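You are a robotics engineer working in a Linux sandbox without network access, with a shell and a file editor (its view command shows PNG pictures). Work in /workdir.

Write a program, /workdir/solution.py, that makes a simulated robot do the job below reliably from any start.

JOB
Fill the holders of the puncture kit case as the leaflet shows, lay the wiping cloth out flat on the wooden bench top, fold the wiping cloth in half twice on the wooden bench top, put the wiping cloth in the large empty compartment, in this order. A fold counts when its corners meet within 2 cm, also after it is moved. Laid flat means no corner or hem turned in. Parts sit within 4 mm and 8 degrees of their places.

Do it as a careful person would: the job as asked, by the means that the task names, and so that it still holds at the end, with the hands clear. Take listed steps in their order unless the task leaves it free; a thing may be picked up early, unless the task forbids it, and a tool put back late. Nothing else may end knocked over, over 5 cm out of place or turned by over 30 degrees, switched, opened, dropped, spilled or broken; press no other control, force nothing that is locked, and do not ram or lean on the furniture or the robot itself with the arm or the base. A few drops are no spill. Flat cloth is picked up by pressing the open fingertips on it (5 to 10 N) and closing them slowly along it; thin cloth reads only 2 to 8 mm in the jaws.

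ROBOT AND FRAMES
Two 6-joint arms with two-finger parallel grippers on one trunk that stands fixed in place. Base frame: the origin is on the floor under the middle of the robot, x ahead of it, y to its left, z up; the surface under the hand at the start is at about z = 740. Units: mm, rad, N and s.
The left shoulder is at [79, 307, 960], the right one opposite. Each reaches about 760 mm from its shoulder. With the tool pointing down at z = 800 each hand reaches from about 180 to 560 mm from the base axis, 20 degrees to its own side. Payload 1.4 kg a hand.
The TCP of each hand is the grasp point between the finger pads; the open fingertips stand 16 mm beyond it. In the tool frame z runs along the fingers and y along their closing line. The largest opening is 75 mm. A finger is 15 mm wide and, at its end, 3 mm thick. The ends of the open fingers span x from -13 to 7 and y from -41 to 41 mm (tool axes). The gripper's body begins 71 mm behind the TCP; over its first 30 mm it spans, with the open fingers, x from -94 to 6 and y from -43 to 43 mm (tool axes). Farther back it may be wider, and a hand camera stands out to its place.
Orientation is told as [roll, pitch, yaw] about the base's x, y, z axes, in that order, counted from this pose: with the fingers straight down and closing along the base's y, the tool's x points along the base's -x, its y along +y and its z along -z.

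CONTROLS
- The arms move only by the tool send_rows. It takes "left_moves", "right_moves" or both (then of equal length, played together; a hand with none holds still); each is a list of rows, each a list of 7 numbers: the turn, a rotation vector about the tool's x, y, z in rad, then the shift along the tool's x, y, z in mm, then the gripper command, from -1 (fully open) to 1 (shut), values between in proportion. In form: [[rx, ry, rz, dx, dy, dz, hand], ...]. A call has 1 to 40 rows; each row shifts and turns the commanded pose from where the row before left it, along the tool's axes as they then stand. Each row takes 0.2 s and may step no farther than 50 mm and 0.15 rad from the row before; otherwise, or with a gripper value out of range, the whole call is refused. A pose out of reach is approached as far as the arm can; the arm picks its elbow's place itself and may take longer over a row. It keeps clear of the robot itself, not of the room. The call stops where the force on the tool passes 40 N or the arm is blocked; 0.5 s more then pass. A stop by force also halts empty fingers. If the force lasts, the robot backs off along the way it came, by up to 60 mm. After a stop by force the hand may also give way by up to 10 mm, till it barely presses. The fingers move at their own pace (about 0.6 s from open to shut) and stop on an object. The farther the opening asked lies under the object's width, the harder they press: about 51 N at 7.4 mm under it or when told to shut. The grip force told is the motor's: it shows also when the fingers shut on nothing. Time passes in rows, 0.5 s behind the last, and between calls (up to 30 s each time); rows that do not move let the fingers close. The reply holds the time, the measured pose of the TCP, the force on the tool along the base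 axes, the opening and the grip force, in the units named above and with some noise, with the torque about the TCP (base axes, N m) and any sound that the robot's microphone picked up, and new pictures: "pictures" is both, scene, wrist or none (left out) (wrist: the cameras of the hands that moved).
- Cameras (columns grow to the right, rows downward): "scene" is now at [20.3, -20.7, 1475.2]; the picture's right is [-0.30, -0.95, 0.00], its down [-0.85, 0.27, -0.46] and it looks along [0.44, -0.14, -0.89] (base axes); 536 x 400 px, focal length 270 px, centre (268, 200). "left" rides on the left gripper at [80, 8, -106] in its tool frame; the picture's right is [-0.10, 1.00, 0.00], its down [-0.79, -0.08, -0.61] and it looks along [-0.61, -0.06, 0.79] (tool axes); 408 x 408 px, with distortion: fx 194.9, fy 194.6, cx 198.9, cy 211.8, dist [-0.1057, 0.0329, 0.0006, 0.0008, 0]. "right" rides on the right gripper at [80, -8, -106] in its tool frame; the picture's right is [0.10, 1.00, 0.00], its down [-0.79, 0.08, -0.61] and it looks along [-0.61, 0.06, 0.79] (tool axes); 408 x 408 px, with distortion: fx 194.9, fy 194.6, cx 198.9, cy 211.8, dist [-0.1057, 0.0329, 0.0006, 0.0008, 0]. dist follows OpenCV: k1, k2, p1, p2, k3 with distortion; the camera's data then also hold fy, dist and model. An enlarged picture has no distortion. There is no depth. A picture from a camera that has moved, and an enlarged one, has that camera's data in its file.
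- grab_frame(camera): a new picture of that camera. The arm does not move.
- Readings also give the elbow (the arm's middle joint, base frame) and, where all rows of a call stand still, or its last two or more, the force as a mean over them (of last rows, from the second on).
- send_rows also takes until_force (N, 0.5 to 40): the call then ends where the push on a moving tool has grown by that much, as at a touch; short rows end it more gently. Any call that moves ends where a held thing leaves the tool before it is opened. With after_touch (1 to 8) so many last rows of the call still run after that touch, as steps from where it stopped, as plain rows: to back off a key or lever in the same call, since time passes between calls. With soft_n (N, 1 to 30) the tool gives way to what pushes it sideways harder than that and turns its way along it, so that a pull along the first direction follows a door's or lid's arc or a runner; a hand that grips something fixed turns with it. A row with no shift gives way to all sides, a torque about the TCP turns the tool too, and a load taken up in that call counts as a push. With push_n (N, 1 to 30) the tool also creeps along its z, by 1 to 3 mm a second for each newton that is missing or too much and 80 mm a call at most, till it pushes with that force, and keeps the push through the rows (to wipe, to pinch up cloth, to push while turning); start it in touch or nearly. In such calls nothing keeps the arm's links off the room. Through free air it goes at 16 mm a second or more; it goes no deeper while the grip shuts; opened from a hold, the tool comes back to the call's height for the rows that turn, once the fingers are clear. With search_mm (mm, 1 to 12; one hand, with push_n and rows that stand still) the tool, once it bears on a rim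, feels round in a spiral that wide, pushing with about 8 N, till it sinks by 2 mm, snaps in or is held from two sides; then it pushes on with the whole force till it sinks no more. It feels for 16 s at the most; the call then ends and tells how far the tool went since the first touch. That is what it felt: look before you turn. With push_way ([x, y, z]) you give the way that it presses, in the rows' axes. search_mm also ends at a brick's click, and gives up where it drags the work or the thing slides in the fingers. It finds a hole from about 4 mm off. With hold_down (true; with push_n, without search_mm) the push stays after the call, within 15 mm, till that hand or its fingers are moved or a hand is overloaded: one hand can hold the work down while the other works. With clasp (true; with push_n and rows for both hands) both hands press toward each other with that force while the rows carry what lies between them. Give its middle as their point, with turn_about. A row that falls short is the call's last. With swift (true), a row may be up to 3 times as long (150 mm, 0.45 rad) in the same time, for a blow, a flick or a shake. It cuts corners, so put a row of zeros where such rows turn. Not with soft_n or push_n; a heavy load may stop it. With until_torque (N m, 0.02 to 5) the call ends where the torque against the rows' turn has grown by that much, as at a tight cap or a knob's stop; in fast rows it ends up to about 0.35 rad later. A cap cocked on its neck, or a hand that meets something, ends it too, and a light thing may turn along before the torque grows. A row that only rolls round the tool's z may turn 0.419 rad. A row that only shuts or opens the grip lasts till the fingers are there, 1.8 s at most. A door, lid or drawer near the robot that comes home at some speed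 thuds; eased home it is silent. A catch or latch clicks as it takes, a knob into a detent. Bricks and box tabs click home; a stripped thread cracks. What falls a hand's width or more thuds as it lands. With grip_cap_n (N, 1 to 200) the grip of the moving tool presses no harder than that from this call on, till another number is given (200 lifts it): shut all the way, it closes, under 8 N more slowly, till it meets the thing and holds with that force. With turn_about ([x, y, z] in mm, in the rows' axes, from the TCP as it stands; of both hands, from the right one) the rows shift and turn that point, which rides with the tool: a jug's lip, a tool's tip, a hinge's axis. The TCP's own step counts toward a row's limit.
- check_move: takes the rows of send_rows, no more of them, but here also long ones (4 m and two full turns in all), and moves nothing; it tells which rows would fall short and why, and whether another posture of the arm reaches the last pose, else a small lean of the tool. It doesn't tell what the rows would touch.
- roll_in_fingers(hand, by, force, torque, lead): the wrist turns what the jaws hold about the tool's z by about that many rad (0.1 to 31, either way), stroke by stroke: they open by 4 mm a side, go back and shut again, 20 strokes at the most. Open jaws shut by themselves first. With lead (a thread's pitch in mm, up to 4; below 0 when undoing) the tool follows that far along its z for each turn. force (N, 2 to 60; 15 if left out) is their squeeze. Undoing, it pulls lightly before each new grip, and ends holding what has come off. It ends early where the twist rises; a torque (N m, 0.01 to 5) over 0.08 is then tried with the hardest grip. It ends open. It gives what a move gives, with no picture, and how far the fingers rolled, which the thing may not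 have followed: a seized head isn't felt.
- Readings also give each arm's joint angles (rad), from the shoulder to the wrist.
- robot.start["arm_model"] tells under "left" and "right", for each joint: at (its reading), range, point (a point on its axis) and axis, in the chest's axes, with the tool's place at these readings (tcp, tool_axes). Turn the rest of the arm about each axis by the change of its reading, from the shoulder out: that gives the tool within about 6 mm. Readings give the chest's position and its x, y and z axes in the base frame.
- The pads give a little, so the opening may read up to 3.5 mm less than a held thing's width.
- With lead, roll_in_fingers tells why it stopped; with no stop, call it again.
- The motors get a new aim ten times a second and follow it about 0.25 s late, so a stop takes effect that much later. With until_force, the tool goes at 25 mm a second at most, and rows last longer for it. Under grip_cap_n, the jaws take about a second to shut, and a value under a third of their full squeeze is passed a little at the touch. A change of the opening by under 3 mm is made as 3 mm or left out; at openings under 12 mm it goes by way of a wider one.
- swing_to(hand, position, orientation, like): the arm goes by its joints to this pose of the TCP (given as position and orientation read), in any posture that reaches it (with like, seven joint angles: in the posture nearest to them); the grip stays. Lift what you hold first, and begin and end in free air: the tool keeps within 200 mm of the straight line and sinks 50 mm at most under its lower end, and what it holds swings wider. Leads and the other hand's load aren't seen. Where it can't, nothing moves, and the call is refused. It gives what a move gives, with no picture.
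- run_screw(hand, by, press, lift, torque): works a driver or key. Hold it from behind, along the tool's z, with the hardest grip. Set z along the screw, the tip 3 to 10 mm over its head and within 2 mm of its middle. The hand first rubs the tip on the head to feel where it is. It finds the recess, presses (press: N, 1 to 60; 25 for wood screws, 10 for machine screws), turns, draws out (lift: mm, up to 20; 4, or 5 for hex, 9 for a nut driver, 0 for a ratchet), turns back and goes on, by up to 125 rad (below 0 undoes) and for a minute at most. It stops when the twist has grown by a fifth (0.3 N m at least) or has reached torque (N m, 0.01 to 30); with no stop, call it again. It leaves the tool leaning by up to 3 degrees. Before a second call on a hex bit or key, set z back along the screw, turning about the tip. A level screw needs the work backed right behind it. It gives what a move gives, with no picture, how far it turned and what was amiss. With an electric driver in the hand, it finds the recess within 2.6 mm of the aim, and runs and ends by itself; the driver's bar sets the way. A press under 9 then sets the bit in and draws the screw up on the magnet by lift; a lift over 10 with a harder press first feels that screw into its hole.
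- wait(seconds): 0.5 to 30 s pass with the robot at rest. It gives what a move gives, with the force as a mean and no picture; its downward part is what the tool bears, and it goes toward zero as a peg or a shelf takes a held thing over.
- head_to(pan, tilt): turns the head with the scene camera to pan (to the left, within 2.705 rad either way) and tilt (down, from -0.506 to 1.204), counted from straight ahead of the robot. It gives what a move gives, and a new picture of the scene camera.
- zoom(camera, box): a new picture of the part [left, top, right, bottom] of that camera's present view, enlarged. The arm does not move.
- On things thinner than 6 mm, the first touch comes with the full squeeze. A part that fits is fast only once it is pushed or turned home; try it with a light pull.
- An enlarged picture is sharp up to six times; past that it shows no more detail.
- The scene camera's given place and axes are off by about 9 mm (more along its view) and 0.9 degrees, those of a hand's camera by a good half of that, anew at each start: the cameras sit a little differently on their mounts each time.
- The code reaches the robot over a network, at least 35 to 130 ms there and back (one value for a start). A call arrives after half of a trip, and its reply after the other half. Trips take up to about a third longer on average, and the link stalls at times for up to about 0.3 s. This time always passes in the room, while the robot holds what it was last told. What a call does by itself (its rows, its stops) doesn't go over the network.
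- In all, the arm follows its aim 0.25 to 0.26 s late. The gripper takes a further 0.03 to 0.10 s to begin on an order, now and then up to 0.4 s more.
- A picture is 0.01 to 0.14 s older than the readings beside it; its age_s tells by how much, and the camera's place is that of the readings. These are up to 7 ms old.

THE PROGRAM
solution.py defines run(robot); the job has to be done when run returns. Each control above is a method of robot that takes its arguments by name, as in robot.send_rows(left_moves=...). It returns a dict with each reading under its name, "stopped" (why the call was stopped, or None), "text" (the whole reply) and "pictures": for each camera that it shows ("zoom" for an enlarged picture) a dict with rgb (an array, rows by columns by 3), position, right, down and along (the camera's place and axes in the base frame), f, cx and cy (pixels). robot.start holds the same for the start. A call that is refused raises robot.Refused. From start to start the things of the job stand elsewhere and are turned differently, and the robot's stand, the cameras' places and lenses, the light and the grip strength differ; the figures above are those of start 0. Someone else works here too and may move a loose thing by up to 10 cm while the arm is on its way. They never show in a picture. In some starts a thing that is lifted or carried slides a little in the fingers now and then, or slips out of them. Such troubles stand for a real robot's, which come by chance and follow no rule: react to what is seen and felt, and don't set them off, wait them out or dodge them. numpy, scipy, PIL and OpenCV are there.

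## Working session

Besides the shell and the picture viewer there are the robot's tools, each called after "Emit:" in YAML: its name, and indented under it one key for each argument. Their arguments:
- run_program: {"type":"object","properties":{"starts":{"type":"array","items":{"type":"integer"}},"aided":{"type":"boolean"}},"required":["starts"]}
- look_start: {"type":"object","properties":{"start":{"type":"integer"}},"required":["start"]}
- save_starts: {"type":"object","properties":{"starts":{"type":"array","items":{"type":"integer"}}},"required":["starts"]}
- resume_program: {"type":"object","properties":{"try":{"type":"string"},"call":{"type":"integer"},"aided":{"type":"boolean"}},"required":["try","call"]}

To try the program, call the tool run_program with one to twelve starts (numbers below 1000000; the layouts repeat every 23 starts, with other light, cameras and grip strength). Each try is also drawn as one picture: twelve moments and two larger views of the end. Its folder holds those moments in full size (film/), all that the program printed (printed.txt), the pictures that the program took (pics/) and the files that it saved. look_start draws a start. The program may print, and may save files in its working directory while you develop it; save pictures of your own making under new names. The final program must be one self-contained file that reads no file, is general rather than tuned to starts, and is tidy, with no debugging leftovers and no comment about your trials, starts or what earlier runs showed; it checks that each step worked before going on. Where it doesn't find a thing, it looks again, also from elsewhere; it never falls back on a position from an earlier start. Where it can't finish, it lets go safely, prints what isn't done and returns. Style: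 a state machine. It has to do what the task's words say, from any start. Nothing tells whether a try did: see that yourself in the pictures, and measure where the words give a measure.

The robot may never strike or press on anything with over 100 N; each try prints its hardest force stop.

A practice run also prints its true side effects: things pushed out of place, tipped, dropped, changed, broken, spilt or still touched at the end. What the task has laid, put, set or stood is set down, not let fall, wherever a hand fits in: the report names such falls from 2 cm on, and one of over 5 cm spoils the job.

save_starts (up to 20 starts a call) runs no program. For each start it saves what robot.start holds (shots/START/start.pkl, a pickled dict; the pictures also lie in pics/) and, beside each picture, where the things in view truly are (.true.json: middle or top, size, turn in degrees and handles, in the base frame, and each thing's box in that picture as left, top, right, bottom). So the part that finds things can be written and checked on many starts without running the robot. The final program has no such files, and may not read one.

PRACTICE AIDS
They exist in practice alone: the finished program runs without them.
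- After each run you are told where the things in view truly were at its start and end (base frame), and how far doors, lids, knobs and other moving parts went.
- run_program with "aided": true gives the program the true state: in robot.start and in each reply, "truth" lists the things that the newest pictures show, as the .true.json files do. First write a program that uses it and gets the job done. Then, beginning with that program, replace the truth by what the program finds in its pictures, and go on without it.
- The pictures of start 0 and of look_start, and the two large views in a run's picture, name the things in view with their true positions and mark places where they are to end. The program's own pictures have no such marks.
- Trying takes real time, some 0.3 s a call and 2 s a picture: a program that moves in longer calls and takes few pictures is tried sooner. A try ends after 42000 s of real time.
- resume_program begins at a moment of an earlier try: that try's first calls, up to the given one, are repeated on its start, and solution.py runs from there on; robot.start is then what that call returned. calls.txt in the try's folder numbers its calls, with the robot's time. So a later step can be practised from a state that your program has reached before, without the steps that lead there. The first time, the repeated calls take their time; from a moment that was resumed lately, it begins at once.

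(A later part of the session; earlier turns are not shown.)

```bash
cd /workdir && cat tmp/src_116/87_clothwork.py
```

```text
# The second fold's half circle: the turn, the rise, the slack in mm, and how far the fingers lean over the cloth.
SWING = ((0, 0.2, 0, 0), (0.3, 0.4, 6, 0), (0.9, 0.5, 10, 0), (1.57, 0.52, 11, 0.1), (2.1, 0.48, 10, 0.3),
         (2.53, 0.4, 7, 0.5), (2.83, 0.3, 4, 0.7), (3.02, 0.18, 2, 0.8), (3.1, 0.1, 0, 0.9), (np.pi, 0.02, 0, 0.9))


class ClothWork:
    """Spreads, folds and stows the cloth, on the free strip of bench beside the parts board."""

    def __init__(self, rig, board):
        self.rig, self.hands, self.board = rig, ClothHands(rig), board
        self.y = min(0.0, apply(board, rectangle(BOARD_HALF))[:, 1].min() - CLOTH_SIDE / 2 - 35)
        self.begin(0)

    def begin(self, sense):
        """Start over. The cloth is best laid out from its near hem, or with a sense of -1 from its far one."""
        self.lays = self.stretches = self.strokes = self.pulls = 0
        self.sense = sense
        self.curl = 0.0  # how much length the corner that comes to lie on top has lost to a curl
        self.turned = 0.0  # how far the hand that holds the first crease has turned since it took it
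        self.crease = -EY  # which way the second crease faces

    def point(self, x, aside, height):
        return np.array([x, self.y + aside, BENCH_Z + height])

    def look(self):
        self.rig.park(*(hand for hand in HANDS if not self.hands.holds(hand)))
        for pan, tilt in HEAD_POSES:
            covered = spot_cloth(self.rig.turn_head(pan, tilt))
            if covered is not None:
                cloth = ClothMap(self.rig.zoom_on(covered[::5], 75), covered.mean(0))
                if cloth.area > 8000:
                    trace_cloth(cloth)
                    return cloth
        raise Setback("the cloth was not found")

    def off_board(self, points):
        """How far points are from the parts board."""
        return outside(self.board, BOARD_HALF, points).min()

    # Spreading

    def spread(self):
        """One step toward a flat cloth; True once it is flat."""
        cloth = self.look()
        if cloth.unevenness < 1.25 + 0.2 * self.strokes + 0.08 * self.lays and self.off_board(cloth.outline) > 0:
            return True
        opened = cloth.area / CLOTH_SIDE ** 2
        hems = sorted((hem for hem in cloth.hems() if hem.flaws < 4.5),
                      key=lambda h: h.flaws + (0.15 + 0.4 * self.sense) * h.outward[0] + 1.5 * h.outward[1] ** 4)[:3]
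        trace("hems", [(round(h.flaws, 1), round(h.outward[0], 1)) for h in hems])
        if not (self._drag(cloth) or opened < 0.9 and self._fetch(cloth) or opened > 0.5 and self._stretch(cloth)
                or opened > 0.75 and self._smooth(cloth)
                or (opened > 0.7 or self.lays < 3 * self.pulls + 3)
                and any(self._lay(cloth, hem, opened < 0.7) for hem in hems)):
            self._pull(cloth)
        return False

    def _fetch(self, cloth):
        """Draw the cloth toward the robot by the middle of its near side."""
        side = cloth.side_facing(-EX)
        start = at_height(cloth.hold_near(side.middle, side.outward, 24, 20), BENCH_Z)
        return start[0] > 340 and self.hands.stroke(cloth, np.linspace(start, self.point(265, -20, 0), 6))

    def _stretch(self, cloth):
        """Draw the left and the right side apart where a pleat between them is deepest; False if there is none."""
        left, right = cloth.side_facing(EY).points[::-1], cloth.side_facing(-EY).points
        options = []
        for *shares, inset in ((0.88, 0.88, 20), (0.55, 0.88, 20), (0.88, 0.55, 20), (0.5, 0.5, 20), (0, 0, 10)):
            a, b = (at_height(cloth.hold_near(side[int(share * len(side))], EX, 0, inset), BENCH_Z)
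                    for side, share in zip((left, right), shares))
            lack = np.hypot(CLOTH_SIDE - 2 * inset, CLOTH_SIDE * (shares[0] - shares[1])) - np.linalg.norm(a - b)
            leftward = np.clip(self.y + 110 - a[1], 0, lack)
            options.append((lack, [a, a + unit(a - b) * (leftward + 6)], [b, b + unit(b - a) * (lack - leftward + 6)]))
        trace("CLOTH stretch", [int(p[0]) for p in options])
        self.stretches += 1
        return self.stretches < 6 and any(self.hands.stroke(cloth, *paths) for lack, *paths
                                          in sorted(options, key=itemgetter(0), reverse=True) if 12 < lack < 150)

    def _smooth(self, cloth):
        """Draw the cloth away from its most uneven side, which then trails flat."""
        def roughness(k):
            before, side, after = (cloth.sides[(k + step) % 4] for step in (-1, 0, 1))
            drawn_in = CLOTH_SIDE - min(before.length, after.length)
            return side.sag + drawn_in + 10 * self.sense * side.outward[0] - 6 * side.turns.sum()

        side = cloth.sides[max(range(4), key=roughness) - 2]
        way = side.outward * min(75, self.off_board(side.points + side.outward * 75) + 70)
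        way[0] = max(way[0], min(205 - cloth.outline[:, 0].min(), 0))
        start = side.middle - side.outward * 35
        trace("CLOTH smooth", way)
        self.strokes += 1
        return self.strokes < 4 and self.hands.stroke(cloth, [start, start + way])

    def _drag(self, cloth):
        """Slide the heap sideways past the board by its near right corner, so that the near hem trails straight."""
        inner = cloth.points[(cloth.depth[cloth.mask] > 24) & (outside(self.board, BOARD_HALF, cloth.points) > 30)]
        beyond = apply(self.board, rectangle(BOARD_HALF))[:, 0].max() + 75
        if not len(inner) or cloth.outline[:, 1].max() < self.y + 175 or cloth.outline[:, 0].min() < beyond - 150:
            return False
        start = at_height(inner[(inner @ level(-0.7 * np.pi)).argmax()], BENCH_Z)
        path = np.linspace(start, self.point(min(start[0], 580), -135, 0), 9)
        path[2:, 0] = np.maximum(path[2:, 0], min(beyond, start[0] + 80))
        return start[1] > path[-1, 1] + 30 and self.hands.stroke(cloth, path, sight=70)

    def _pull(self, cloth):
        """Drag the cloth by one corner, so that a hem trails straight behind it."""
        way = level(np.pi * (0.25 if self.sense < 0 and self.pulls % 2 == 0 else -0.75))
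        around = 50 if cloth.area < 0.3 * CLOTH_SIDE ** 2 else 16
        self.sense, self.strokes, self.pulls = 0, 0, self.pulls + 1
        for corner in sorted(cloth.corners, key=lambda k: -cloth.outline[k] @ way - 25 * min(cloth.turns[k], 1.4)):
            tip = cloth.outline[corner]
            outward = unit(tip - cloth.points[np.linalg.norm(cloth.points - tip, axis=1) < 45].mean(0))
            place = cloth.hold_near(tip, outward, 24, around)
            place[2] += (BOARD_TOP - BENCH_Z) * (self.off_board(place) < 12)
            plans = []
            for hand in HANDS:
                trail = self._trailing(hand, place)
                grips = self.hands.plan({hand: place}, outward, 1.2, trail)
                if grips:
                    plans.append((grips[hand].cost + trail[-1][0][hand][1] / 100, grips, trail))
            if plans:
                _, grips, trail = min(plans, key=itemgetter(0))
                self.hands.pinch(cloth, grips)
                self.hands.carry(trail)
                self.hands.let_go(-EY, smooth=True)
                return
        raise Setback("no corner of the cloth is within reach")

    def _trailing(self, hand, start):
        """Stations that draw the cloth out behind a corner; where there is no run-up, it is first lifted back."""
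        goal = self.point(370, -125, 0)
        goal[1] = max(goal[1], ARM_BASE[hand][1] - 540)
        path = [start + (goal - start) * share + EZ * height
                for share, height in ((0.15, 45), (0.5, 45), (1, 20), (1, 8))]
        if np.linalg.norm(goal - start) < 200:
            path[:1] = [goal + [40, 100, 200], goal + [60, 270, 280], goal + [40, 200, 120]]
        return [({hand: point}, 0.0) for point in path]

    def _lay(self, cloth, hem, doubled):
        """Hang the cloth up by the ends of a hem and draw it out over the bench, if the hands can do that.

        A doubled cloth is pinched far from its edges, where the fingers take the top layer alone.
        """
        inset, depth, around = (50, 55, 45) if doubled else (19 if hem.flaws < 1.4 else 45, 32, 19)
        places, skews, span = {}, [], min(len(hem.points) + 20, CLOTH_SIDE)
        for hand in HANDS:
            corner, skew = hem.end_for(hand)
            outward = rot(EZ * skew) @ hem.outward
            on_hem = corner + rot(EZ * skew) @ unit(hem.middle - corner) * inset
            places[hand] = cloth.hold_near(on_hem, outward, depth, around)
            span -= abs(np.cross(places[hand] - corner, outward)[2]) + 2
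            skews.append(skew)
        sense, apart = np.sign(hem.outward[0]), places["left"] - places["right"]
        trace("CLOTH lay", skews, span, np.linalg.norm(apart), hem.flaws)
        stations = self._draping(places, np.cross(unit(apart), EZ) * sense,
                                 CLOTH_SIDE - depth - 10, self.point(400 + (152 - depth) * sense, 0, 0), EX * sense,
                                 np.linalg.norm(apart) - span, 60, ((18, 24), (0, 6)))
        if self.off_board(list(places.values())) < 30 or np.linalg.norm(places["left"] - places["right"]) < 120:
            return False
        grips = self.hands.plan(places, hem.outward, 0.0, [stations[2], stations[-2]], skews)
        if grips:
            self.lays, self.stretches, self.strokes, self.sense = self.lays + 1, 3, 0, sense
            self.hands.pinch(cloth, grips)
            self._drape(stations)
            self.hands.let_go(EX * sense, smooth=True)
        return bool(grips)

    @staticmethod
    def _draping(places, facing, length, end, onward, slack=2, slide=55, ending=((0, 8),)):
        """Stations that hang so long a cloth up from some places, turn it to face onward, and draw it out to an end."""
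        start, turn = np.mean(list(places.values()), 0), wrap(heading(onward) - heading(facing))
        top = end - onward * (length + slide) + EZ * (length + 30)
        rising = [(start + EZ * length * 0.5, 0), (at_height((2 * start + top) / 3, top[2]), turn / 3), (top, turn)]
        slope = [(-length * rest - slide * lag, length * rest + 8)
                 for rest, lag in ((1, 0.85), (0.85, 0.4), (0.5, 0.15), (0.15, 0))]
        sinking = [(end + onward * ahead + EZ * height, turn) for ahead, height in (*slope, *ending)]
        offsets = {hand: place - start - unit(place - start) * slack / 2 for hand, place in places.items()}
        return [({hand: middle + rot(EZ * turned) @ offset for hand, offset in offsets.items()}, turned)
                for middle, turned in rising + sinking]

    def _drape(self, stations):
        self.hands.carry(stations[:3])
        self.rig.robot.wait(seconds=1.0)
        trace_hang(self.rig)
        self.hands.carry(stations[3:])

    # Folding

    def fold_once(self):
        """Lift the cloth by the line that halves it, so that its halves hang together, and lay it down crease first.

        The right hand keeps hold of its end of the crease, where both layers are joined, for the second fold.
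        """
        cloth, length = self.look(), CLOTH_SIDE / 2 - 18
        right, left = cloth.box.reshape(2, 2, 3).mean(1)
        along = unit(left - right)
        facing = np.cross(EZ, along)
        self.curl = np.interp(-cloth.depth_at(cloth.box)[0], (2.5, 6), (0, 8))
        places = {"left": cloth.halfway(left - along * 15, facing) - facing * 1.5,
                  "right": cloth.halfway(right + along * 15, facing)}
        stations = self._draping(places, facing, length, self.point(378, -20, 0), -EX)
        stations[-4:] = [(*station, EX * lean) for station, lean in zip(stations[-4:], (0.27, 0.63, 0.9, 0.9))]
        ends, self.turned, _ = stations[-1]
        swing = self._swinging(ends["right"], ends["left"])
        self.hands.pinch(cloth, self.hands.plan(places, facing, 0.0, stations[2::5] + swing[3::3]), 180)
        self._drape(stations)
        tc(self.rig, "laid")
        self.hands.let_go(-EX, 20, hands=["left"])

    def fold_twice(self):
        """Swing the right end of the crease round onto its left end."""
        cloth, hand = self.look(), "right"
        left, right = cloth.side_facing(-EX).ends
        along = unit(cloth.box[2] - cloth.box[1])
        inward = np.cross(along, EZ)
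        if not self.hands.holds(hand):
            self.turned = 0.0
            swing = self._swinging(right, left)
            self.hands.take_edge(cloth, hand, right + along * 20 + inward * 18, inward, swing[3::3])
        start = at_height(apply(self.rig.at(hand), TIPS), left[2])
        end = left - along * (3 - self.curl) + inward * 13 + EZ * 10
        trace_swing(self, cloth, start)
        self.hands.carry(self._swinging(start, end)[:6], 80)
        self.rig.robot.wait(seconds=0.5)
        trace_wide(self.rig, hand)
        shift = cloth.shift_in(self.rig.look(hand), left, 55)
        self.hands.carry(self._swinging(start, end + (0 if shift is None else shift))[6:], 60)
        trace_views(self.rig, "down")
        self.hands.let_go(-inward, 20)

    def _swinging(self, start, end):
        """Stations on a half circle that leans over the open side, so that the free corners trail into place."""
        stations = []
        for turn, rise, slack, sway in SWING:
            outward = level(heading(start - end) + turn)
            way = (outward * np.cos(rise) + EZ * np.sin(rise)) * (np.linalg.norm(end - start) / 2 - slack)
            lean = outward * rise + np.cross(outward, EZ) * sway
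            stations.append(({"right": (start + end) / 2 + way}, self.turned + turn, lean))
        return stations

    # Stowing

    def stow(self):
        """Draw the folded cloth by its closed corner over the case's wall and into the compartment."""
        cloth, hand, case = self.look(), "right", self.rig.calibration.case()
        crease = cloth.side_facing(self.crease)
        facing = unit(crease.outward - crease.along)
        held, middle = cloth.box[(cloth.box @ facing).argmax()] - facing * 25, cloth.box.mean(0)
        skew = heading(case[:3, 0] * np.sign(case[0, 0]))
        diagonal = skew - 0.75 * np.pi
        beyond = level(diagonal + 0.1 - 0.3 * skew) * (np.linalg.norm(held - middle) + 3)
        end = apply(case, [COMPARTMENT_X, 0, CASE_FLOOR]) + beyond
        stations = self._towing(hand, held, facing, end, diagonal)
        self.hands.take_edge(cloth, hand, held, -facing, stations)
        in_hand = crease.outward @ self.rig.at(hand)[:3, :3]
        try:
            self.hands.carry(stations, 80)
        finally:
            self.crease = self.rig.at(hand)[:3, :3] @ in_hand
        self.hands.let_go(0 * EX, 30)

    @staticmethod
    def _towing(hand, start, facing, end, diagonal):
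        """Stations on a curve over the wall. The hand turns with the trailing cloth, and at last onto the diagonal."""
        way = level(diagonal + 0.15) * min(np.linalg.norm(end - start) / 2, 200)
        gate, bend = end - way, end - 1.3 * way
        path = [(1 - t) ** 2 * start + 2 * t * (1 - t) * bend + t ** 2 * gate for t in np.linspace(0, 1, 61)]
        path += list(np.linspace(gate, end, 61)[1:])
        tail, stations = start - facing * 125, []
        for step, point in enumerate(path):
            tail = point - unit(point - tail) * 125
            yaw = np.interp(step, (85, 120), (heading(point - tail), diagonal - 0.3))
            height = np.interp(step, (0, 40, 60, 100, 120), (12, 25, 50, 45, 8))
            stations.append(({hand: point + EZ * height}, wrap(yaw - heading(facing))))
        return stations[10::10]

    def settle(self, view, case, leeway):
        """Whether a view shows the cloth within the compartment's walls; if it is only partly there, it is drawn in."""
        frame = case @ pose(np.eye(3), [COMPARTMENT_X, 0, CASE_FLOOR])
        cloth = ClothMap(view, frame[:3, 3], 220, frame[2, 3] + 5)
        points = apply(inverse(frame), cloth.points) * [1, 1, 0]
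        inside = np.abs(points).max(1) < 70
        if cloth.area < 8000 or inside.sum() < 1500:
            raise Setback("the cloth is not in the compartment")
        trace_cloth(cloth)
        trace("CLOTH in", "%d" % np.abs(points).max(), "%d %d" % tuple((points.min(0) + points.max(0))[:2] / 2), cloth.folds)
        if np.abs(points).max() < COMPARTMENT_HALF + 8 + leeway:
            return True
        way = -(points.min(0) + points.max(0)) / 2
        options = points[inside & (cloth.depth[cloth.mask] > 12)]
        start = options[np.linalg.norm(options + way / 2, axis=1).argmin()]
        self.hands.stroke(cloth, apply(frame, [start, np.clip(start + way + unit(way) * 15, -65, 65)]), sight=110)
        return False
```

```bash
cd /workdir && cat src/85_clothhands.py src/90_machine.py; cat dev/j.sh; cat dev/g.py
```

```text
Grip = namedtuple("Grip", "cost tool yaw tilt")


class ClothHands:
    """Pinches the cloth with one hand or both, carries it and lays it down."""
    PRESS = 8.5

    def __init__(self, rig):
        self.rig, self.grips, self.room = rig, {}, 12

    def holds(self, hand):
        return hand in self.grips and 1.0 < self.rig.width(hand) < 16

    # Postures

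    def _reaches(self, hand, T):
        return reach_margin(hand, T) > -0.1 and self.rig.margin(hand, T, 15) > 0.08

    def _choices(self, options):
        """Choices of a grip for each hand with which the arms stay apart, the best first."""
        for grips in sorted(product(*options.values()), key=lambda grips: sum(grip.cost for grip in grips)):
            choice = dict(zip(options, grips))
            tools = [choice[hand].tool for hand in HANDS if hand in choice]
            readings = map(self.rig.calibration.reading_for, HANDS, tools)
            if len(tools) == 1 or arms_gap(*tools) > self.room and arms_gap(*readings) > self.room + 2:
                yield choice

    def _upright(self, hand, place, yaw):
        """Postures with both fingertips on the bench, the least tilted first."""
        for tilt in sorted(np.arange(-0.48, 0.81, 0.08), key=abs):
            T = tips_pose(place, yaw, tilt)
            if self._reaches(hand, T) and self._reaches(hand, shifted(T, EZ * 30)):
                yield Grip(3 * tilt ** 2 + 0.1 * abs(wrap(yaw - bearing(hand, place))), T, yaw, tilt)

    def _pinching(self, hand, place, across, freedom, skew):
        for off, flip in product(np.unique(np.linspace(-freedom, freedom, 7)), (-1, 1)):
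            yaw = wrap(heading(across) + off + flip * np.pi / 2)
            for grip in self._upright(hand, place, yaw + skew):
                yield grip._replace(cost=grip.cost + abs(off), yaw=yaw)

    def _holding(self, hand, grip, place, turn, lean):
        """Postures with the fingertips at a place; they cost the more, the farther they are from the lean asked for."""
        yaw = grip.yaw + turn
        best_tilt, best_sway = grip.tilt + lean @ level(yaw), lean @ level(yaw + np.pi / 2)
        tilts = best_tilt + np.arange(-0.3, 0.9, 0.1)
        for tilt in tilts[(tilts > -0.52) & (tilts < min(0.8 + (place[2] - BENCH_Z) / 200, 1.2))]:
            for sway in sorted(np.arange(-1.0, 1.05, 0.1), key=lambda sway: abs(sway - best_sway)):
                T = tips_pose(place, yaw, tilt, sway)
                if self._reaches(hand, T) and over_bench(T) > 6:
                    yield Grip(2 * (tilt - best_tilt) ** 2 + (sway - best_sway) ** 2, T, yaw, tilt)
                    break

    def _station(self, grips, places, turn=0.0, lean=0 * EZ):
        return next(self._choices({hand: list(self._holding(hand, grips[hand], place, turn, lean))
                                   for hand, place in places.items()}), None)

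    def plan(self, places, across, freedom=0.0, stations=(), skews=(0.0, 0.0)):
        """The best grips at places that close about along a direction and can be taken through stations, or None.

        Where the cloth lies askew, so does the grip, and it is turned straight on the way to the first station.
        """
        options = {hand: list(self._pinching(hand, places[hand], across, freedom, skew))
                   for hand, skew in zip(places, skews)}
        for self.room in (40, 12):
            tried = Counter()
            for grips in self._choices(options):
                facing = tuple(level(grip.yaw) @ np.cross(EZ, across) > 0 for grip in grips.values())
                tried[facing] += 1
                if tried[facing] in (1, 4, 12) and all(self._station(grips, *station) for station in stations):
                    return grips
        return None

    def _track(self, paths, off):
        """Postures for as much of their paths as the fingertips can follow on the bench; two hands lean apart."""
        track = []
        for places in zip(*paths.values()):
            options = {}
            for hand, place in zip(paths, places):
                grip = Grip(0, None, bearing(hand, paths[hand][0]) + off * SIDE[hand], 0)
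                options[hand] = (islice(self._upright(hand, place, grip.yaw), 1) if len(paths) == 1
                                 else self._holding(hand, grip, place, 0, -EY * SIDE[hand] * 0.45))
            track.append(next(self._choices(options), None))
            if track[-1] is None:
                return track[:-1]
        return track

    # Moves

    def hover(self, cloth, grips, opening, sight):
        """Bring the open fingers over their grips; gives these as the hands' own cameras place them."""
        rig = self.rig
        if grips is None:
            raise Setback("the cloth is out of reach")
        rig.jaws.update(dict.fromkeys(grips, opening))
        rise = max(28, *(BENCH_Z + 140 - apply(grip.tool, CAMERA)[2] for grip in grips.values()))
        self._approach({hand: shifted(grip.tool, EZ * rise) for hand, grip in grips.items()})
        sighted = {}
        for hand, grip in grips.items():
            shift = cloth.shift_in(rig.look(hand), at_height(apply(grip.tool, TIPS), cloth.grid[0, 0, 2]), sight)
            if shift is None:
                raise Setback("the cloth is not where it was seen")
            sighted[hand] = grip._replace(tool=shifted(grip.tool, shift))
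        return sighted

    def _press(self, tools, force):
        """Set the fingertips straight down at poses and press; gives the poses that the hands then aim at."""
        rig = self.rig
        rig.go({hand: [shifted(T, EZ * 9)] for hand, T in tools.items()}, 70)
        for hand, T in tools.items():
            rig.ease(hand, shifted(T, EZ * 7), 1.5)
        aims = {hand: pressing(hand, T, force) for hand, T in tools.items()}
        paths = {hand: [shifted(rig.aimed(hand), -EZ * 11)] * 2 + [T] for hand, T in aims.items()}
        rig.go(paths, 50, rest=1, loaded=True)
        for hand in tools: trace_hand(rig, hand, tools[hand])
        return aims

    def stroke(self, cloth, *paths, sight=150):
        """Draw the cloth along one path or two under the fingertips, which leaves no crease; False if out of reach."""
        self.room = 20
        tracks = [self._track(dict(zip(hands, paths)), off)
                  for hands in combinations(HANDS, len(paths)) for off in np.arange(-0.75, 0.8, 0.25)]
        track = max(tracks, key=lambda t: len(t) - max((g.cost for step in t for g in step.values()), default=0) / 3)
        if len(track) < 2:
            return False
        grips = self.hover(cloth, track[0], 20 if len(paths) == 1 else 3, sight)
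        hands = self._press({hand: grip.tool for hand, grip in grips.items()}, 4.5)
        trace("stroke", "both" if len(hands) > 1 else list(hands)[0], len(track), len(paths[0]))
        pressed = {hand: [pressing(hand, step[hand].tool, 4.5) for step in track[1:]] for hand in hands}
        self.rig.move(pressed, 70, rest=1, loaded=True)
        for hand in hands: trace_hand(self.rig, hand)
        self.rig.move({hand: [shifted(self.rig.at(hand), EZ * rise) for rise in (3, 25)] for hand in hands}, 70)
        return True

    def pinch(self, cloth, grips, sight=70, press=PRESS, toward=0 * EZ):
        """Press the fingers on the cloth, shut them and lift them a little.

        Where layers must not shift, the fingers shut toward the one that pins them down. Fingers that stay
        empty try again, harder and farther that way; gives by how much they were moved.
        """
        rig, way = self.rig, toward * 18
        for force, deeper in ((press, 0), (1.6 * press, 8)):
            tools = {hand: shifted(grip.tool, toward * deeper)
                     for hand, grip in self.hover(cloth, grips, 40.0, sight).items()}
            aims = self._press(tools, force)
            rig.work_jaws(0.0, {hand: shifted(T, way) for hand, T in aims.items()}, grip_cap_n=200)
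            rig.move({hand: [shifted(T, way + EZ * 8)] for hand, T in tools.items()}, 70)
            self.grips.update(grips)
            for hand in tools: trace("pinch", hand, grips[hand].yaw, grips[hand].tilt, rig.width(hand))
            grips = {hand: grip for hand, grip in grips.items() if not self.holds(hand)}
            if not grips:
                return toward * deeper
        raise Setback("the fingers did not get hold of the cloth")

    def take_edge(self, cloth, hand, place, inward, stations):
        """Take a folded edge with all its layers: one finger pins them at a place, and the other, a little lower,
        closes in from outside."""
        grips = self.plan({hand: place - inward * 18}, inward, 0.0, stations)
        for grip in list((grips or {}).values()):
            sway = 0.05 * inward @ level(grip.yaw + np.pi / 2)
            grips[hand] = grip._replace(tool=tips_pose(place - inward * 18, grip.yaw, grip.tilt, sway))
        return self.pinch(cloth, grips, 150, 4.0, inward)

    def _approach(self, targets):
        """Bring hands to poses; two come in from the sides."""
        middle = np.mean([T[:3, 3] for T in targets.values()], 0)
        for hand, T in targets.items():
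            out = (T[:3, 3] - middle) * [1, 1, 0]
            self.rig.travel(hand, self._aside(hand, T, unit(out) * max(130 - np.linalg.norm(out), 0)), BENCH_Z + 90)
        self.rig.move({hand: [T] for hand, T in targets.items()}, rest=1)

    def _aside(self, hand, T, way):
        return self.rig.raised(hand, shifted(T, way), T[2, 3] + 25)

    def carry(self, stations, speed=100.0):
        """Take the held places through stations: a point for each hand, how far the hands have turned, and which
        way and how far the fingers lean."""
        choices = [self._station(self.grips, *station) for station in stations]
        if None in choices:
            raise Setback("the cloth cannot be taken there")
        while choices:
            paths = {hand: [choice[hand].tool for choice in choices] for hand in self.grips}
            stopped = self.rig.move(paths, speed, loaded=len(paths) > 1)
            if not all(self.holds(hand) for hand in paths):
                raise Setback("the cloth slipped from the fingers")
            choices = choices[self.rig.passed(paths):] if stopped else []

    def set_down(self, toward):
        """Lower whatever is still held, drawing it out toward a place, and let go."""
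        empty = [hand for hand in self.grips if not self.holds(hand)]
        for hand in empty:
            del self.grips[hand]
            self.rig.set_jaws(hand, 44.0)
            self.rig.park(hand)
        tips = {hand: apply(self.rig.at(hand), TIPS) for hand in self.grips}
        if tips:
            way = toward - np.mean(list(tips.values()), 0)
            for share in np.array([1, 0.5, 0]) * min(-way[2] / 120, 1):
                station = {hand: at_height(tip + way * share, BENCH_Z + 10) for hand, tip in tips.items()}, 0.0
                if self._station(self.grips, *station):
                    self.carry([station])
                    break
            self.let_go(0 * way)

    def let_go(self, onward, opening=44.0, smooth=False, hands=HANDS):
        """Open the fingers and rise. To smooth the pinched place out, upright fingers press on it as they open."""
        rig = self.rig
        tools = {hand: rig.at(hand) for hand in hands if self.grips.pop(hand, None)}
        starts, ends, aims = dict(tools), {}, {}
        for hand, T in tools.items():
            if smooth and abs(T[2, 1]) < 0.15:
                T = shifted(T, EZ * (BENCH_Z + 2 + 5.5 * abs(T[2, 0]) - apply(T, TIPS)[2]))
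                ends[hand] = shifted(T, onward * opening / 2)
                starts[hand], aims[hand] = (pressing(hand, held, 6.0) for held in (T, ends[hand]))
            else:
                aims[hand] = ends[hand] = shifted(T, onward * 8 + EZ * abs(T[2, 1]) * opening / 2)
        rig.move({hand: [T] for hand, T in starts.items()}, 50, loaded=True)
        rig.work_jaws(opening, aims)
        for hand in tools: trace_hand(rig, hand)
        middle = np.mean([T[:3, 3] for T in ends.values()], 0)
        rig.move({hand: [T, shifted(T, EZ * 22), self._aside(hand, shifted(T, EZ * 22), unit(T[:3, 3] - middle) * 60)]
                  for hand, T in ends.items()}, 80)


class Job:
    """The state machine. A state is a method that does a step, checks it and gives the next state, or None."""
    STEPS = ("filling the holders", "laying the cloth flat", "the first fold", "the second fold", "stowing the cloth")
    SETBACKS = 12  # that a state may have
    VISITS = {"spread": 40, "reopen": 3, "fold_twice": 12, "stow": 12, "settle": 8, "survey": 70}

    def __init__(self, robot):
        self.rig = Rig(robot)
        self.bench = Bench(self.rig)
        self.filler = Filler(self.rig, self.bench)
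        self.cloth = None
        self.home = None  # of the case, while it is slid away from there
        self.uncalibrated = list(HANDS)
        self.done = 0  # of the steps
        self.visits, self.setbacks = Counter(), Counter()

    def run(self, state=None):
        state = state or self.find_case
        while state is not None and self._within_patience(state.__name__):
            trace_state(self, state)
            self.visits[state.__name__] += 1
            try:
                state = state()
            except (Setback, self.rig.robot.Refused) as setback:
                trace("SETBACK", setback)
                print(f"Setback in {state.__name__}: {setback}")
                self.setbacks[state.__name__] += 1
                self._let_go()
                state = {self.calibrate: self.find_case, self.pick: self.survey, self.place: self.survey,
                         self.fold_once: self.spread, self.fold_twice: self.inspect, self.stow: self.settle,
                         self.settle: self.inspect}.get(state, state)
        self._let_go(*HANDS)
        trace_end(self)
        self._report()

    def _within_patience(self, name):
        return self.setbacks[name] <= self.SETBACKS and self.visits[name] < self.VISITS.get(name, np.inf)

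    def _let_go(self, *parked):
        """Set down whatever is held, and park some hands."""
        for _ in range(3):
            with suppress(Setback, self.rig.robot.Refused):
                self.filler.put_back()
                if self.cloth:
                    self.cloth.hands.set_down(self.cloth.point(370, -100, 0))
                self.rig.park(*parked)
                return

    def _report(self):
        undone = list(self.STEPS[self.done:])
        if self.done and self.filler.empty():
            undone.insert(0, self.STEPS[0])
        if self.home is not None:
            undone.append("sliding the case back to its place")
        print("Not done: " + "; ".join(undone) + "." if undone else "The kit is packed.")

    def _slide(self, goal):
        if self.home is None:
            self.home = self.rig.calibration.case()
        self.bench.slide_case(goal)

    # The states

    def find_case(self):
        self.rig.park(*HANDS)
        self.bench.find_case()
        self.bench.sight_case("scene", self.bench.view_holders())
        return self.calibrate

    def calibrate(self):
        while self.uncalibrated:
            self.bench.calibrate(self.uncalibrated[0])
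            self.rig.park(self.uncalibrated.pop(0))
        return self.survey

    def survey(self):
        """See which holders are filled: before each part, before the cloth, and at the very end."""
        self.filler.survey()
        if not self.filler.choose():
            self.done = max(self.done, 1)
            return self.make_room if self.done == 1 else None if self.home is None else self.restore
        case = self.rig.calibration.case()
        lack = 265 - apply(case, [[RING_X, y, 0] for y, _ in RINGS])[:, 0].min()
        if lack > 35:  # the holders are too close to the robot for a hand to get at them
            self._slide(shifted(case, EX * lack))
            return self.survey
        return self.pick

    def pick(self):
        self.filler.pick()
        return self.place

    def place(self):
        self.filler.place()
        return self.survey

    def make_room(self):
        """Slide the case out of the only part of the bench that both hands reach."""
        self.cloth = ClothWork(self.rig, self.filler.layout.board)
        case = self.rig.calibration.case()
        self._slide(pose(case[:3, :3], [400, self.cloth.y - 380 - 150 * abs(case[1, 0]), BENCH_Z]))
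        return self.spread

    def spread(self):
        self.done = 2 if self.cloth.spread() else 1
        return self.fold_once if self.done == 2 else self.spread

    def fold_once(self):
        self.cloth.fold_once()
        return self.inspect

    def fold_twice(self):
        self.cloth.fold_twice()
        return self.inspect

    def inspect(self):
        """See whether the cloth has the folds that it should have by now."""
        folds = self.cloth.look().folds
        if not folds or folds + 2 < self.done:
            return self.reopen
        self.done = folds + 2
        return self.fold_twice if folds == 1 else self.stow

    def reopen(self):
        self.done = 1
        self._let_go()
        self.cloth.begin(-1)
        return self.spread

    def stow(self):
        self.bench.refind_case("right")
        self.cloth.stow()
        return self.settle

    def settle(self):
        """See that the cloth lies within the compartment."""
        view = self.bench.view_from_above("right", COMPARTMENT_X)
        case = self.bench.resight_case("right", view)
        if not self.cloth.settle(view, self.rig.calibration.case() if case is None else case, self.visits["settle"]):
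            return self.settle
        self.done = 5
        return self.restore

    def restore(self):
        self.bench.slide_case(self.home)
        self.home = None
        return self.survey


def run(robot):
    Job(robot).run()
#!/bin/bash
# j.sh "variant dict args" [job pkl [experiment.py]]  : debug build of the whole job
cd /workdir; echo "def VARIANT(r): return dict($1)" > tmp/v.py
echo "_JOB=[]" >> tmp/v.py; for f in $2; do echo "_JOB.append('$(base64 -w0 $f)')" >> tmp/v.py; done
dev/build.sh tmp/v.py dev/e11.py $3
# corner offsets of the top layers (1, 2) against the bottom ones, in the packet's frame: at each look from the stow on
exec(open('dev/off.py').read())
import re
def rel(f):
    rgb,P,fo,ce,c,off=pickle.load(open(f,'rb'))
    if not c: return None
    k=np.array(c[0]['own_corners'],float);m=np.array(c[0]['centre'],float)
    return k,m
for d in sorted(sys.argv[1:],key=lambda d:int(d.split('start')[1])%23):
    st=sorted(glob.glob(d+'/*_jstow.pkl'))
    if not st: continue
    n=int(st[0].split('/')[-1][:4]);s=int(d.split('start')[1])
    fs=[f for f in sorted(glob.glob(d+'/*_v.pkl')) if int(f.split('/')[-1][:4])>=n]
    out=[];last=None
    for k,m in [r for r in map(rel,fs) if r is not None]:
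        b=(k[0]+k[3])/2;yaw=heading(b-m)-np.pi/4;q=(k-at_height(b,k[:,2].min()))@rot(EZ*yaw)
        if last is None or np.abs(q-last).max()>1.2: out.append('%2d:'%np.linalg.norm(k[:,None]-k,axis=-1).max().round()+'|'.join('%d %d %d'%tuple(p) for p in np.round(q[1:3])))
        last=q
    w=re.findall(r'pinch right \S+ \S+ (\S+)',open(d+'/printed.txt').read())
    print('%d L%d'%(s,s%23),' > '.join(out[:5]),'w'+w[-1])
```

```bash
cd /workdir && cat src/80_job.py; ls -d runs/120_* runs/112_*; ls runs/120_start167 | head -30; ls runs/120_start*/*jstow.pkl
```

```text
# ----------------------------------------------------------------------------- the job

HEAD_POSES = ((0.0, 1.1), (-0.4, 1.0), (0.4, 1.0))


class Bench:
    """Finds the case with the scene camera and calibrates the arms on it."""

    def __init__(self, rig):
        self.rig, self.calibration = rig, rig.calibration

    def find_case(self):
        """Search the bench for the case and measure its pose anew."""
        for pan, tilt in HEAD_POSES:
            rough = spot_case(self.rig.turn_head(pan, tilt))
            if rough is None:
                continue
            view = self.rig.zoom_on(apply(rough, CASE_SHELL), 25)
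            fits = [fit_case(view, T, T, ANY_SLANT, (20, 12, 8, 6)) for T in (rough, rough @ pose(rot(EZ * np.pi), 0))]
            T, info, share = fit_case_widely(view, max(fits, key=itemgetter(2))[0], 0.01, ANY_SLANT)
            trace("find_case", [f[2] for f in fits], share)
            if share > 0.3:
                self.calibration.move_case(T)
                if self.calibration.see_case("scene", view, T, info):
                    return
        raise Setback("the case was not found")

    def check_case(self):
        """Make sure that the case is where it was, or find it."""
        if self.sight_case("scene", self.rig.zoom_on(apply(self.calibration.case(), CASE_SHELL), 25), 0.005) is None:
            self.find_case()

    def view_holders(self):
        return self.rig.zoom_on(apply(self.calibration.case(), [-95, 0, 0]), 120)

    def sight_case(self, camera, view, turn=0.02, least=0.26, slant=SLANT):
        """Fit the case in a view and learn from it; gives its pose there, or None.

        A fit has to find the least share of the walls, or half of that if it confirms what is known.
        """
        known = self.calibration.case()
        T, info, share = fit_case_widely(view, known, turn, slant)
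        confirms = np.linalg.norm(apply(T, CASE_RIM) - apply(known, CASE_RIM), axis=1).max() < 5
        ok = share * (1 + confirms) > least and self.calibration.see_case(camera, view, T, info)
        trace("sight", camera, share, self.calibration.surprise, step_between(self.calibration.case(), T) * [57, 57, 57, 1, 1, 1])
        return T if ok else None

    def resight_case(self, hand, view, turn=0.02):
        """The same, for a case that may have been moved since it was last seen."""
        self.calibration.move_case(self.calibration.case())
        return self.sight_case(hand, view, turn)

    def calibrate(self, hand):
        """Look at the case from poses spread over the hand's work space."""
        rig, views, learnt = self.rig, [], 0
        rig.jaws[hand] = 75.0
        for target in self._viewpoints(hand):
            rig.travel(hand, target, 850.0, 240.0, rest=1)
            views.append(rig.look(hand))
            learnt += self.sight_case(hand, views[-1], 0.08, 0.5, ANY_SLANT) is not None
        tips = find_fingertips(views, self.calibration.mounts[hand], rig.width(hand))
        trace("mount before", self.calibration.state[Calibration.ARM[hand]][12:18])
        if learnt < 4 or tips is None or not self.calibration.see_fingertips(hand, views[0], tips, rig.width(hand)):
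            raise Setback(f"the {hand} arm could not be calibrated")
        trace("mount after", self.calibration.state[Calibration.ARM[hand]], self.calibration.surprise)

    def _viewpoints(self, hand, x=SLOT_X):
        holders = apply(self.calibration.case(), [x, 0, 0])
        toward = bearing(hand, holders)
        wishes = [(0.0, 0.0, 930, 30), (0.9, 0.0, 880, 60), (1.5, 0.3, 860, 20), (0.3, 0.45, 870, 150),
                  (0.0, -0.2, 850, -40), (-0.7, 0.1, 870, 110), (-1.4, 0.25, 870, 40)]
        for roll, tilt, z, back in wishes:
            for retreat in np.arange(0, 1.01, 0.05):
                yaw = toward + roll * (1 - 0.8 * retreat)
                point = holders - rot(EZ * yaw) @ EX * back - rot(EZ * toward) @ EX * 300 * retreat
                T = tool_pose([max(point[0], 270), point[1], z], yaw, tilt + 0.5 * retreat, toward)
                if self.rig.margin(hand, T) > 0.08:
                    yield T
                    break

    def slide_case(self, goal):
        """Push the case over the bench by a side wall, until it is about at a pose."""
        rig, hand = self.rig, "right"
        for _ in range(4):
            case = self.calibration.case()
            step = step_between(case, goal)
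            trace("slide step", step)
            if np.linalg.norm(step[3:]) < 20 and abs(step[2]) < 0.2:
                return
            grip = self._wall_grip(hand, case, goal)
            rig.jaws[hand] = 18.0
            rig.travel(hand, shifted(grip, EZ * 45), 850.0, rest=1)
            seen = self.resight_case(hand, rig.look(hand))
            if seen is None:
                self.refind_case(hand)
                continue
            grip = seen @ inverse(case) @ grip
            rig.go({hand: [grip]}, 70)
            rig.set_jaws(hand, 0.0, grip_cap_n=200)
            start, end = rig.at(hand), goal @ inverse(case) @ grip
            rig.move({hand: [end]}, 80, loaded=True)
            trailing = end[:3, 3] - rig.at(hand)[:3, 3]
            rig.move({hand: [shifted(end, np.clip(trailing, -45, 45) * [1, 1, 0])]}, 80, loaded=True)
            trace("slid", rig.width(hand), rig.force(hand))
            self.calibration.move_case(rig.at(hand) @ inverse(start) @ case)
            rig.work_jaws(18.0, {hand: rig.at(hand)})
            self.refind_case(hand)
        raise Setback("the case did not slide into place")

    def _wall_grip(self, hand, case, goal):
        """A grip beside the holders, as upright as may be and in line with the case's middle and its way."""
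        yaw, way = heading(case[:3, 0] * np.sign(case[0, 0])), unit(step_between(case, goal)[3:])
        options = [(tilt + abs(np.cross([x + 10, y, 0], way)[2]) / 150, tilt, [x, y, 23])
                   for tilt, x, y in product(np.arange(0.0, 0.72, 0.06), (-22, -44, SLOT_X), (-98, 98))]
        for _, tilt, place in sorted(options):
            grip = tool_pose(apply(case, place), yaw, tilt)
            if min(self.rig.margin(hand, T, 15) for T in (shifted(grip, EZ * 45), goal @ inverse(case) @ grip)) > 0.12:
                return grip
        raise Setback("the case is out of reach")

    def view_from_above(self, hand, x):
        """A hand's view of the case, from over a place on its long axis."""
        self.rig.travel(hand, next(self._viewpoints(hand, x)), 850.0, rest=1)
        return self.rig.look(hand)

    def refind_case(self, hand):
        """Measure the case's pose from above with a hand, or else search for it."""
        if self.resight_case(hand, self.view_from_above(hand, 0), 0.06) is None:
            self.rig.park(*HANDS)
            self.check_case()
runs/112_start115
runs/112_start120
runs/112_start124
runs/112_start126
runs/112_start129
runs/112_start133
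runs/112_start134
runs/112_start139
runs/112_start140
runs/112_start145
runs/120_start153
runs/120_start157
runs/120_start161
runs/120_start162
runs/120_start163
runs/120_start167
runs/120_start168
runs/120_start170
runs/120_start171
runs/120_start172
0003_jfind_case.pkl
0009_jcalibrate.pkl
0039_jsurvey.pkl
0045_case.pkl
0045_jmake_room.pkl
0054_jspread.pkl
0058_top.jpg
0058_v.pkl
0065_hand.jpg
0067_hand.jpg
0068_jspread.pkl
0072_top.jpg
0072_v.pkl
0079_hand.jpg
0081_hand.jpg
0082_jspread.pkl
0086_top.jpg
0086_v.pkl
0094_hand.jpg
0096_hand.jpg
0097_jspread.pkl
0101_top.jpg
0101_v.pkl
0114_hand.jpg
0115_hand.jpg
0117_hand.jpg
0118_hand.jpg
0119_jspread.pkl
0124_top.jpg
0124_v.pkl
runs/120_start153/0201_jstow.pkl
runs/120_start157/0156_jstow.pkl
runs/120_start161/0157_jstow.pkl
runs/120_start162/0204_jstow.pkl
runs/120_start163/0186_jstow.pkl
runs/120_start167/0196_jstow.pkl
runs/120_start168/0179_jstow.pkl
runs/120_start170/0156_jstow.pkl
runs/120_start171/0160_jstow.pkl
runs/120_start172/0187_jstow.pkl
```

```bash
cd /workdir && cp tmp/src_116/87_clothwork.py src/87_clothwork.py && cp tmp/src_116/00_head.py src/00_head.py && python3 dev/release.py && python3 dev/lint.py; cp solution.py tmp/solution_121.py; python3 dev/g.py runs/120_start*; cat dev/e11.py
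```

```text
2823 lines
unused ['_', '__init__']
pinch unused set() missing {'PRESS'}
long 0 trailing []
161 L0 11:0 7 6|6 6 7 > 11:-5 6 6|-3 4 9 > 57:-31 28 1|-38 29 0 > 62:-37 25 1|-49 21 0 > 66:-41 21 1|-57 13 0 w5.2
162 L1 21:-8 17 8|-1 14 11 > 20:-10 14 9|-4 11 13 w3.8
163 L2 20:3 10 8|11 8 12 > 18:2 9 8|5 6 13 w3.7
167 L6 18:0 7 7|4 11 10 > 19:-9 6 8|-11 6 11 > 55:-20 17 20|-35 23 0 > 95:-33 17 4|-83 13 0 > 120:-48 11 5|-109 -6 0 w4.9
168 L7 19:6 6 8|9 9 11 > 13:-4 5 8|-3 2 10 > 31:-13 20 0|-15 20 1 w3.4
170 L9 15:4 6 4|10 0 5 > 12:0 4 10|0 1 12 > 58:-11 20 12|-25 38 0 > 72:-13 17 18|-49 33 0 w4.9
171 L10 12:-1 8 4|4 10 5 >  9:-4 7 2|0 6 6 > 12:-4 7 1|-5 8 3 w5.0
172 L11 17:-11 6 10|2 12 9 > 19:-16 2 9|-3 8 11 w5.7
153 L15 21:-5 9 9|2 14 13 > 18:-7 10 6|-2 11 12 w8.8
157 L19 20:-8 5 10|5 12 13 > 21:-14 1 4|-12 4 15 > 59:-23 14 10|-45 22 0 > 78:-43 6 8|-66 12 0 > 86:-51 1 9|-75 6 0 w4.5
def run(robot):
    import io,base64
    V.update(VARIANT(robot));trace('V',V);robot=Spy(robot)
    try:
        if robot.start['clock']>1:
            def ld(b):
                u=_U(io.BytesIO(base64.b64decode(b)));u.robot=robot;return u.load()
            job,n,d=min(map(ld,_JOB),key=lambda j:abs(j[2]['clock']-robot.start['clock'])+np.abs(np.subtract(j[0].rig.last['right_position'],robot.start['right_position'])).sum()*5);_DBG.update(d);assert abs(d['clock']-robot.start['clock'])<5,'stale';job.rig.last=robot.wait(seconds=0.5)
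            if 'main' in globals(): main(job)
            else: job.run(getattr(job,V.get('state',n)))
        else:
            job=Job(robot)
            if V.get('nofill'): Filler.choose=lambda s:False
            job.run()
    except SystemExit: pass
    except Exception as e:
        import traceback;print('CRASH',repr(e),[(f.name,f.lineno) for f in traceback.extract_tb(e.__traceback__)])
    finally:
        print(' '*2500)
```

```bash
cd /workdir && cat dev/us.py dev/ue.py dev/um.py; grep -n "COMPARTMENT\|CASE_FLOOR\|CASE_RIM\|CASE_SHELL" src/30_case.py src/00_head.py | head; ls runs/118_start167 runs/118_start167/pics | tail -30
```

```text
# unaided run: sequence of the cloth's top views
exec(open('dev/jo.py').read())
def pv(f):
    p=json.load(open(f[:-4]+'.json'));p['rgb']=cv2.imread(f)[...,::-1].copy()
    for k in ('position','right','down','along'): p[k]=np.array(p[k])
    return View(p)
ims=[]
for d in sys.argv[2:]:
  z=[(c,p) for c,p in callpics(d)[0] if 'zoom' in p]
  for n,f in z[-4-int(sys.argv[1]):-4]:
    v=pv(f);c=spot_cloth(v)
    if c is None: continue
    m=ClothMap(v,(c.min(0)+c.max(0))/2,190);im=cv2.resize(np.ascontiguousarray(m.rgb[::-1,::-1,::-1]).astype(np.uint8),(228,228),interpolation=cv2.INTER_AREA)
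    cv2.putText(im,'%d %dk u%.1f'%(n,m.area/1000,m.unevenness),(2,12),0,.45,(0,0,0));ims.append(im)
while len(ims)%6: ims.append(0*ims[0])
cv2.imwrite('tmp/m.png',np.vstack([np.hstack(ims[i:i+6]) for i in range(0,len(ims),6)]))
# unaided runs: flat cloth and final case, small
exec(open('dev/jo.py').read())
ims=[]
for d in sys.argv[1:]:
    cp,dd=callpics(d);z=[p for c,p in cp if 'zoom' in p]
    def area(f):
        im=cv2.imread(f);return im,largest(cloth_mask(cv2.GaussianBlur(im[...,::-1].astype(np.float32),(0,0),.8),np.ones(im.shape[:2],bool),1.0))
    im,m=area(z[-9]);y,x=np.nonzero(m);c=np.array([x.min()+x.max(),y.min()+y.max()])/2;r=max(np.ptp(x),np.ptp(y))*.53
    s=140/r;a=cv2.warpAffine(im,np.array([[s,0,140-s*c[0]],[0,s,140-s*c[1]]]),(280,280),flags=cv2.INTER_AREA)
    im=cv2.imread(z[-4]);h,w=im.shape[:2];s=280/h;b=cv2.warpAffine(cv2.GaussianBlur(im,(0,0),.7),np.array([[s,0,115-s*w/2],[0,s,0]]),(230,280))
    cv2.putText(a,d[-3:],(2,14),0,.5,(0,0,0));ims.append(np.hstack([a,b]))
while len(ims)%3: ims.append(0*ims[0])
cv2.imwrite('tmp/m.png',np.vstack([np.hstack(ims[i:i+3]) for i in range(0,len(ims),3)]))
# unaided runs: flat, strip, packet, final zooms
exec(open('dev/jo.py').read())
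ims=[];L=[]
for d in sys.argv[1:]:
    cp,dd=callpics(d);z=[p for c,p in cp if 'zoom' in p]
    for i in (-9,-7,-5,-4):
        im=cv2.imread(z[i]);m=largest(cloth_mask(cv2.GaussianBlur(im[...,::-1].astype(np.float32),(0,0),.8),np.ones(im.shape[:2],bool),1.0))
        y,x=np.nonzero(m);c=np.array([x.min()+x.max(),y.min()+y.max()])/2;r=max(np.ptp(x),np.ptp(y))*.56
        s=160/r;ims.append(cv2.warpAffine(im,np.array([[s,0,160-s*c[0]],[0,s,160-s*c[1]]]),(320,320),flags=cv2.INTER_CUBIC))
        cv2.putText(ims[-1],d[-3:],(2,14),0,.5,(0,0,0))
cv2.imwrite('tmp/m.png',np.vstack([np.hstack(ims[i:i+4]) for i in range(0,len(ims),4)]))
src/30_case.py:6:CASE_FLOOR, CASE_HEIGHT, COMPARTMENT_HALF = 4.0, 22.0, 96.0
src/30_case.py:7:DIVIDER_X, SLOT_X, RING_X, COMPARTMENT_X = -2.0, -66.3, -158.1, 95.5
src/30_case.py:49:CASE_SHELL, CASE_WALLS = case_shell(), case_walls()
src/30_case.py:50:CASE_RIM = np.linspace(rectangle(CASE_HALF - 3), np.roll(rectangle(CASE_HALF - 3), 1, 0), 90).reshape(-1, 3)
src/30_case.py:53:CASE_TOPS = np.r_[np.r_[CASE_WALLS[:, [0, 1, 4]], GAP_POSTS] + EZ * CASE_FLOOR, CASE_RIM + EZ * CASE_HEIGHT]
src/30_case.py:58:    points, pixels, normals = outline(view, T, CASE_SHELL, 5.0)
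src/30_case.py:70:    foot = np.c_[CASE_WALLS[:, :2], np.full(len(CASE_WALLS), CASE_FLOOR)]
579_scene.json
579_scene.png
580_scene.json
580_scene.png
581_zoom.json
581_zoom.png
584_right.json
584_right.png
596_right.json
596_right.png
599_right.json
599_right.png
606_right.json
606_right.png
609_right.json
609_right.png
616_right.json
616_right.png
618_zoom.json
618_zoom.png
619_scene.json
619_scene.png
620_scene.json
620_scene.png
621_zoom.json
621_zoom.png
622_zoom.json
622_zoom.png
623_zoom.json
623_zoom.png
```

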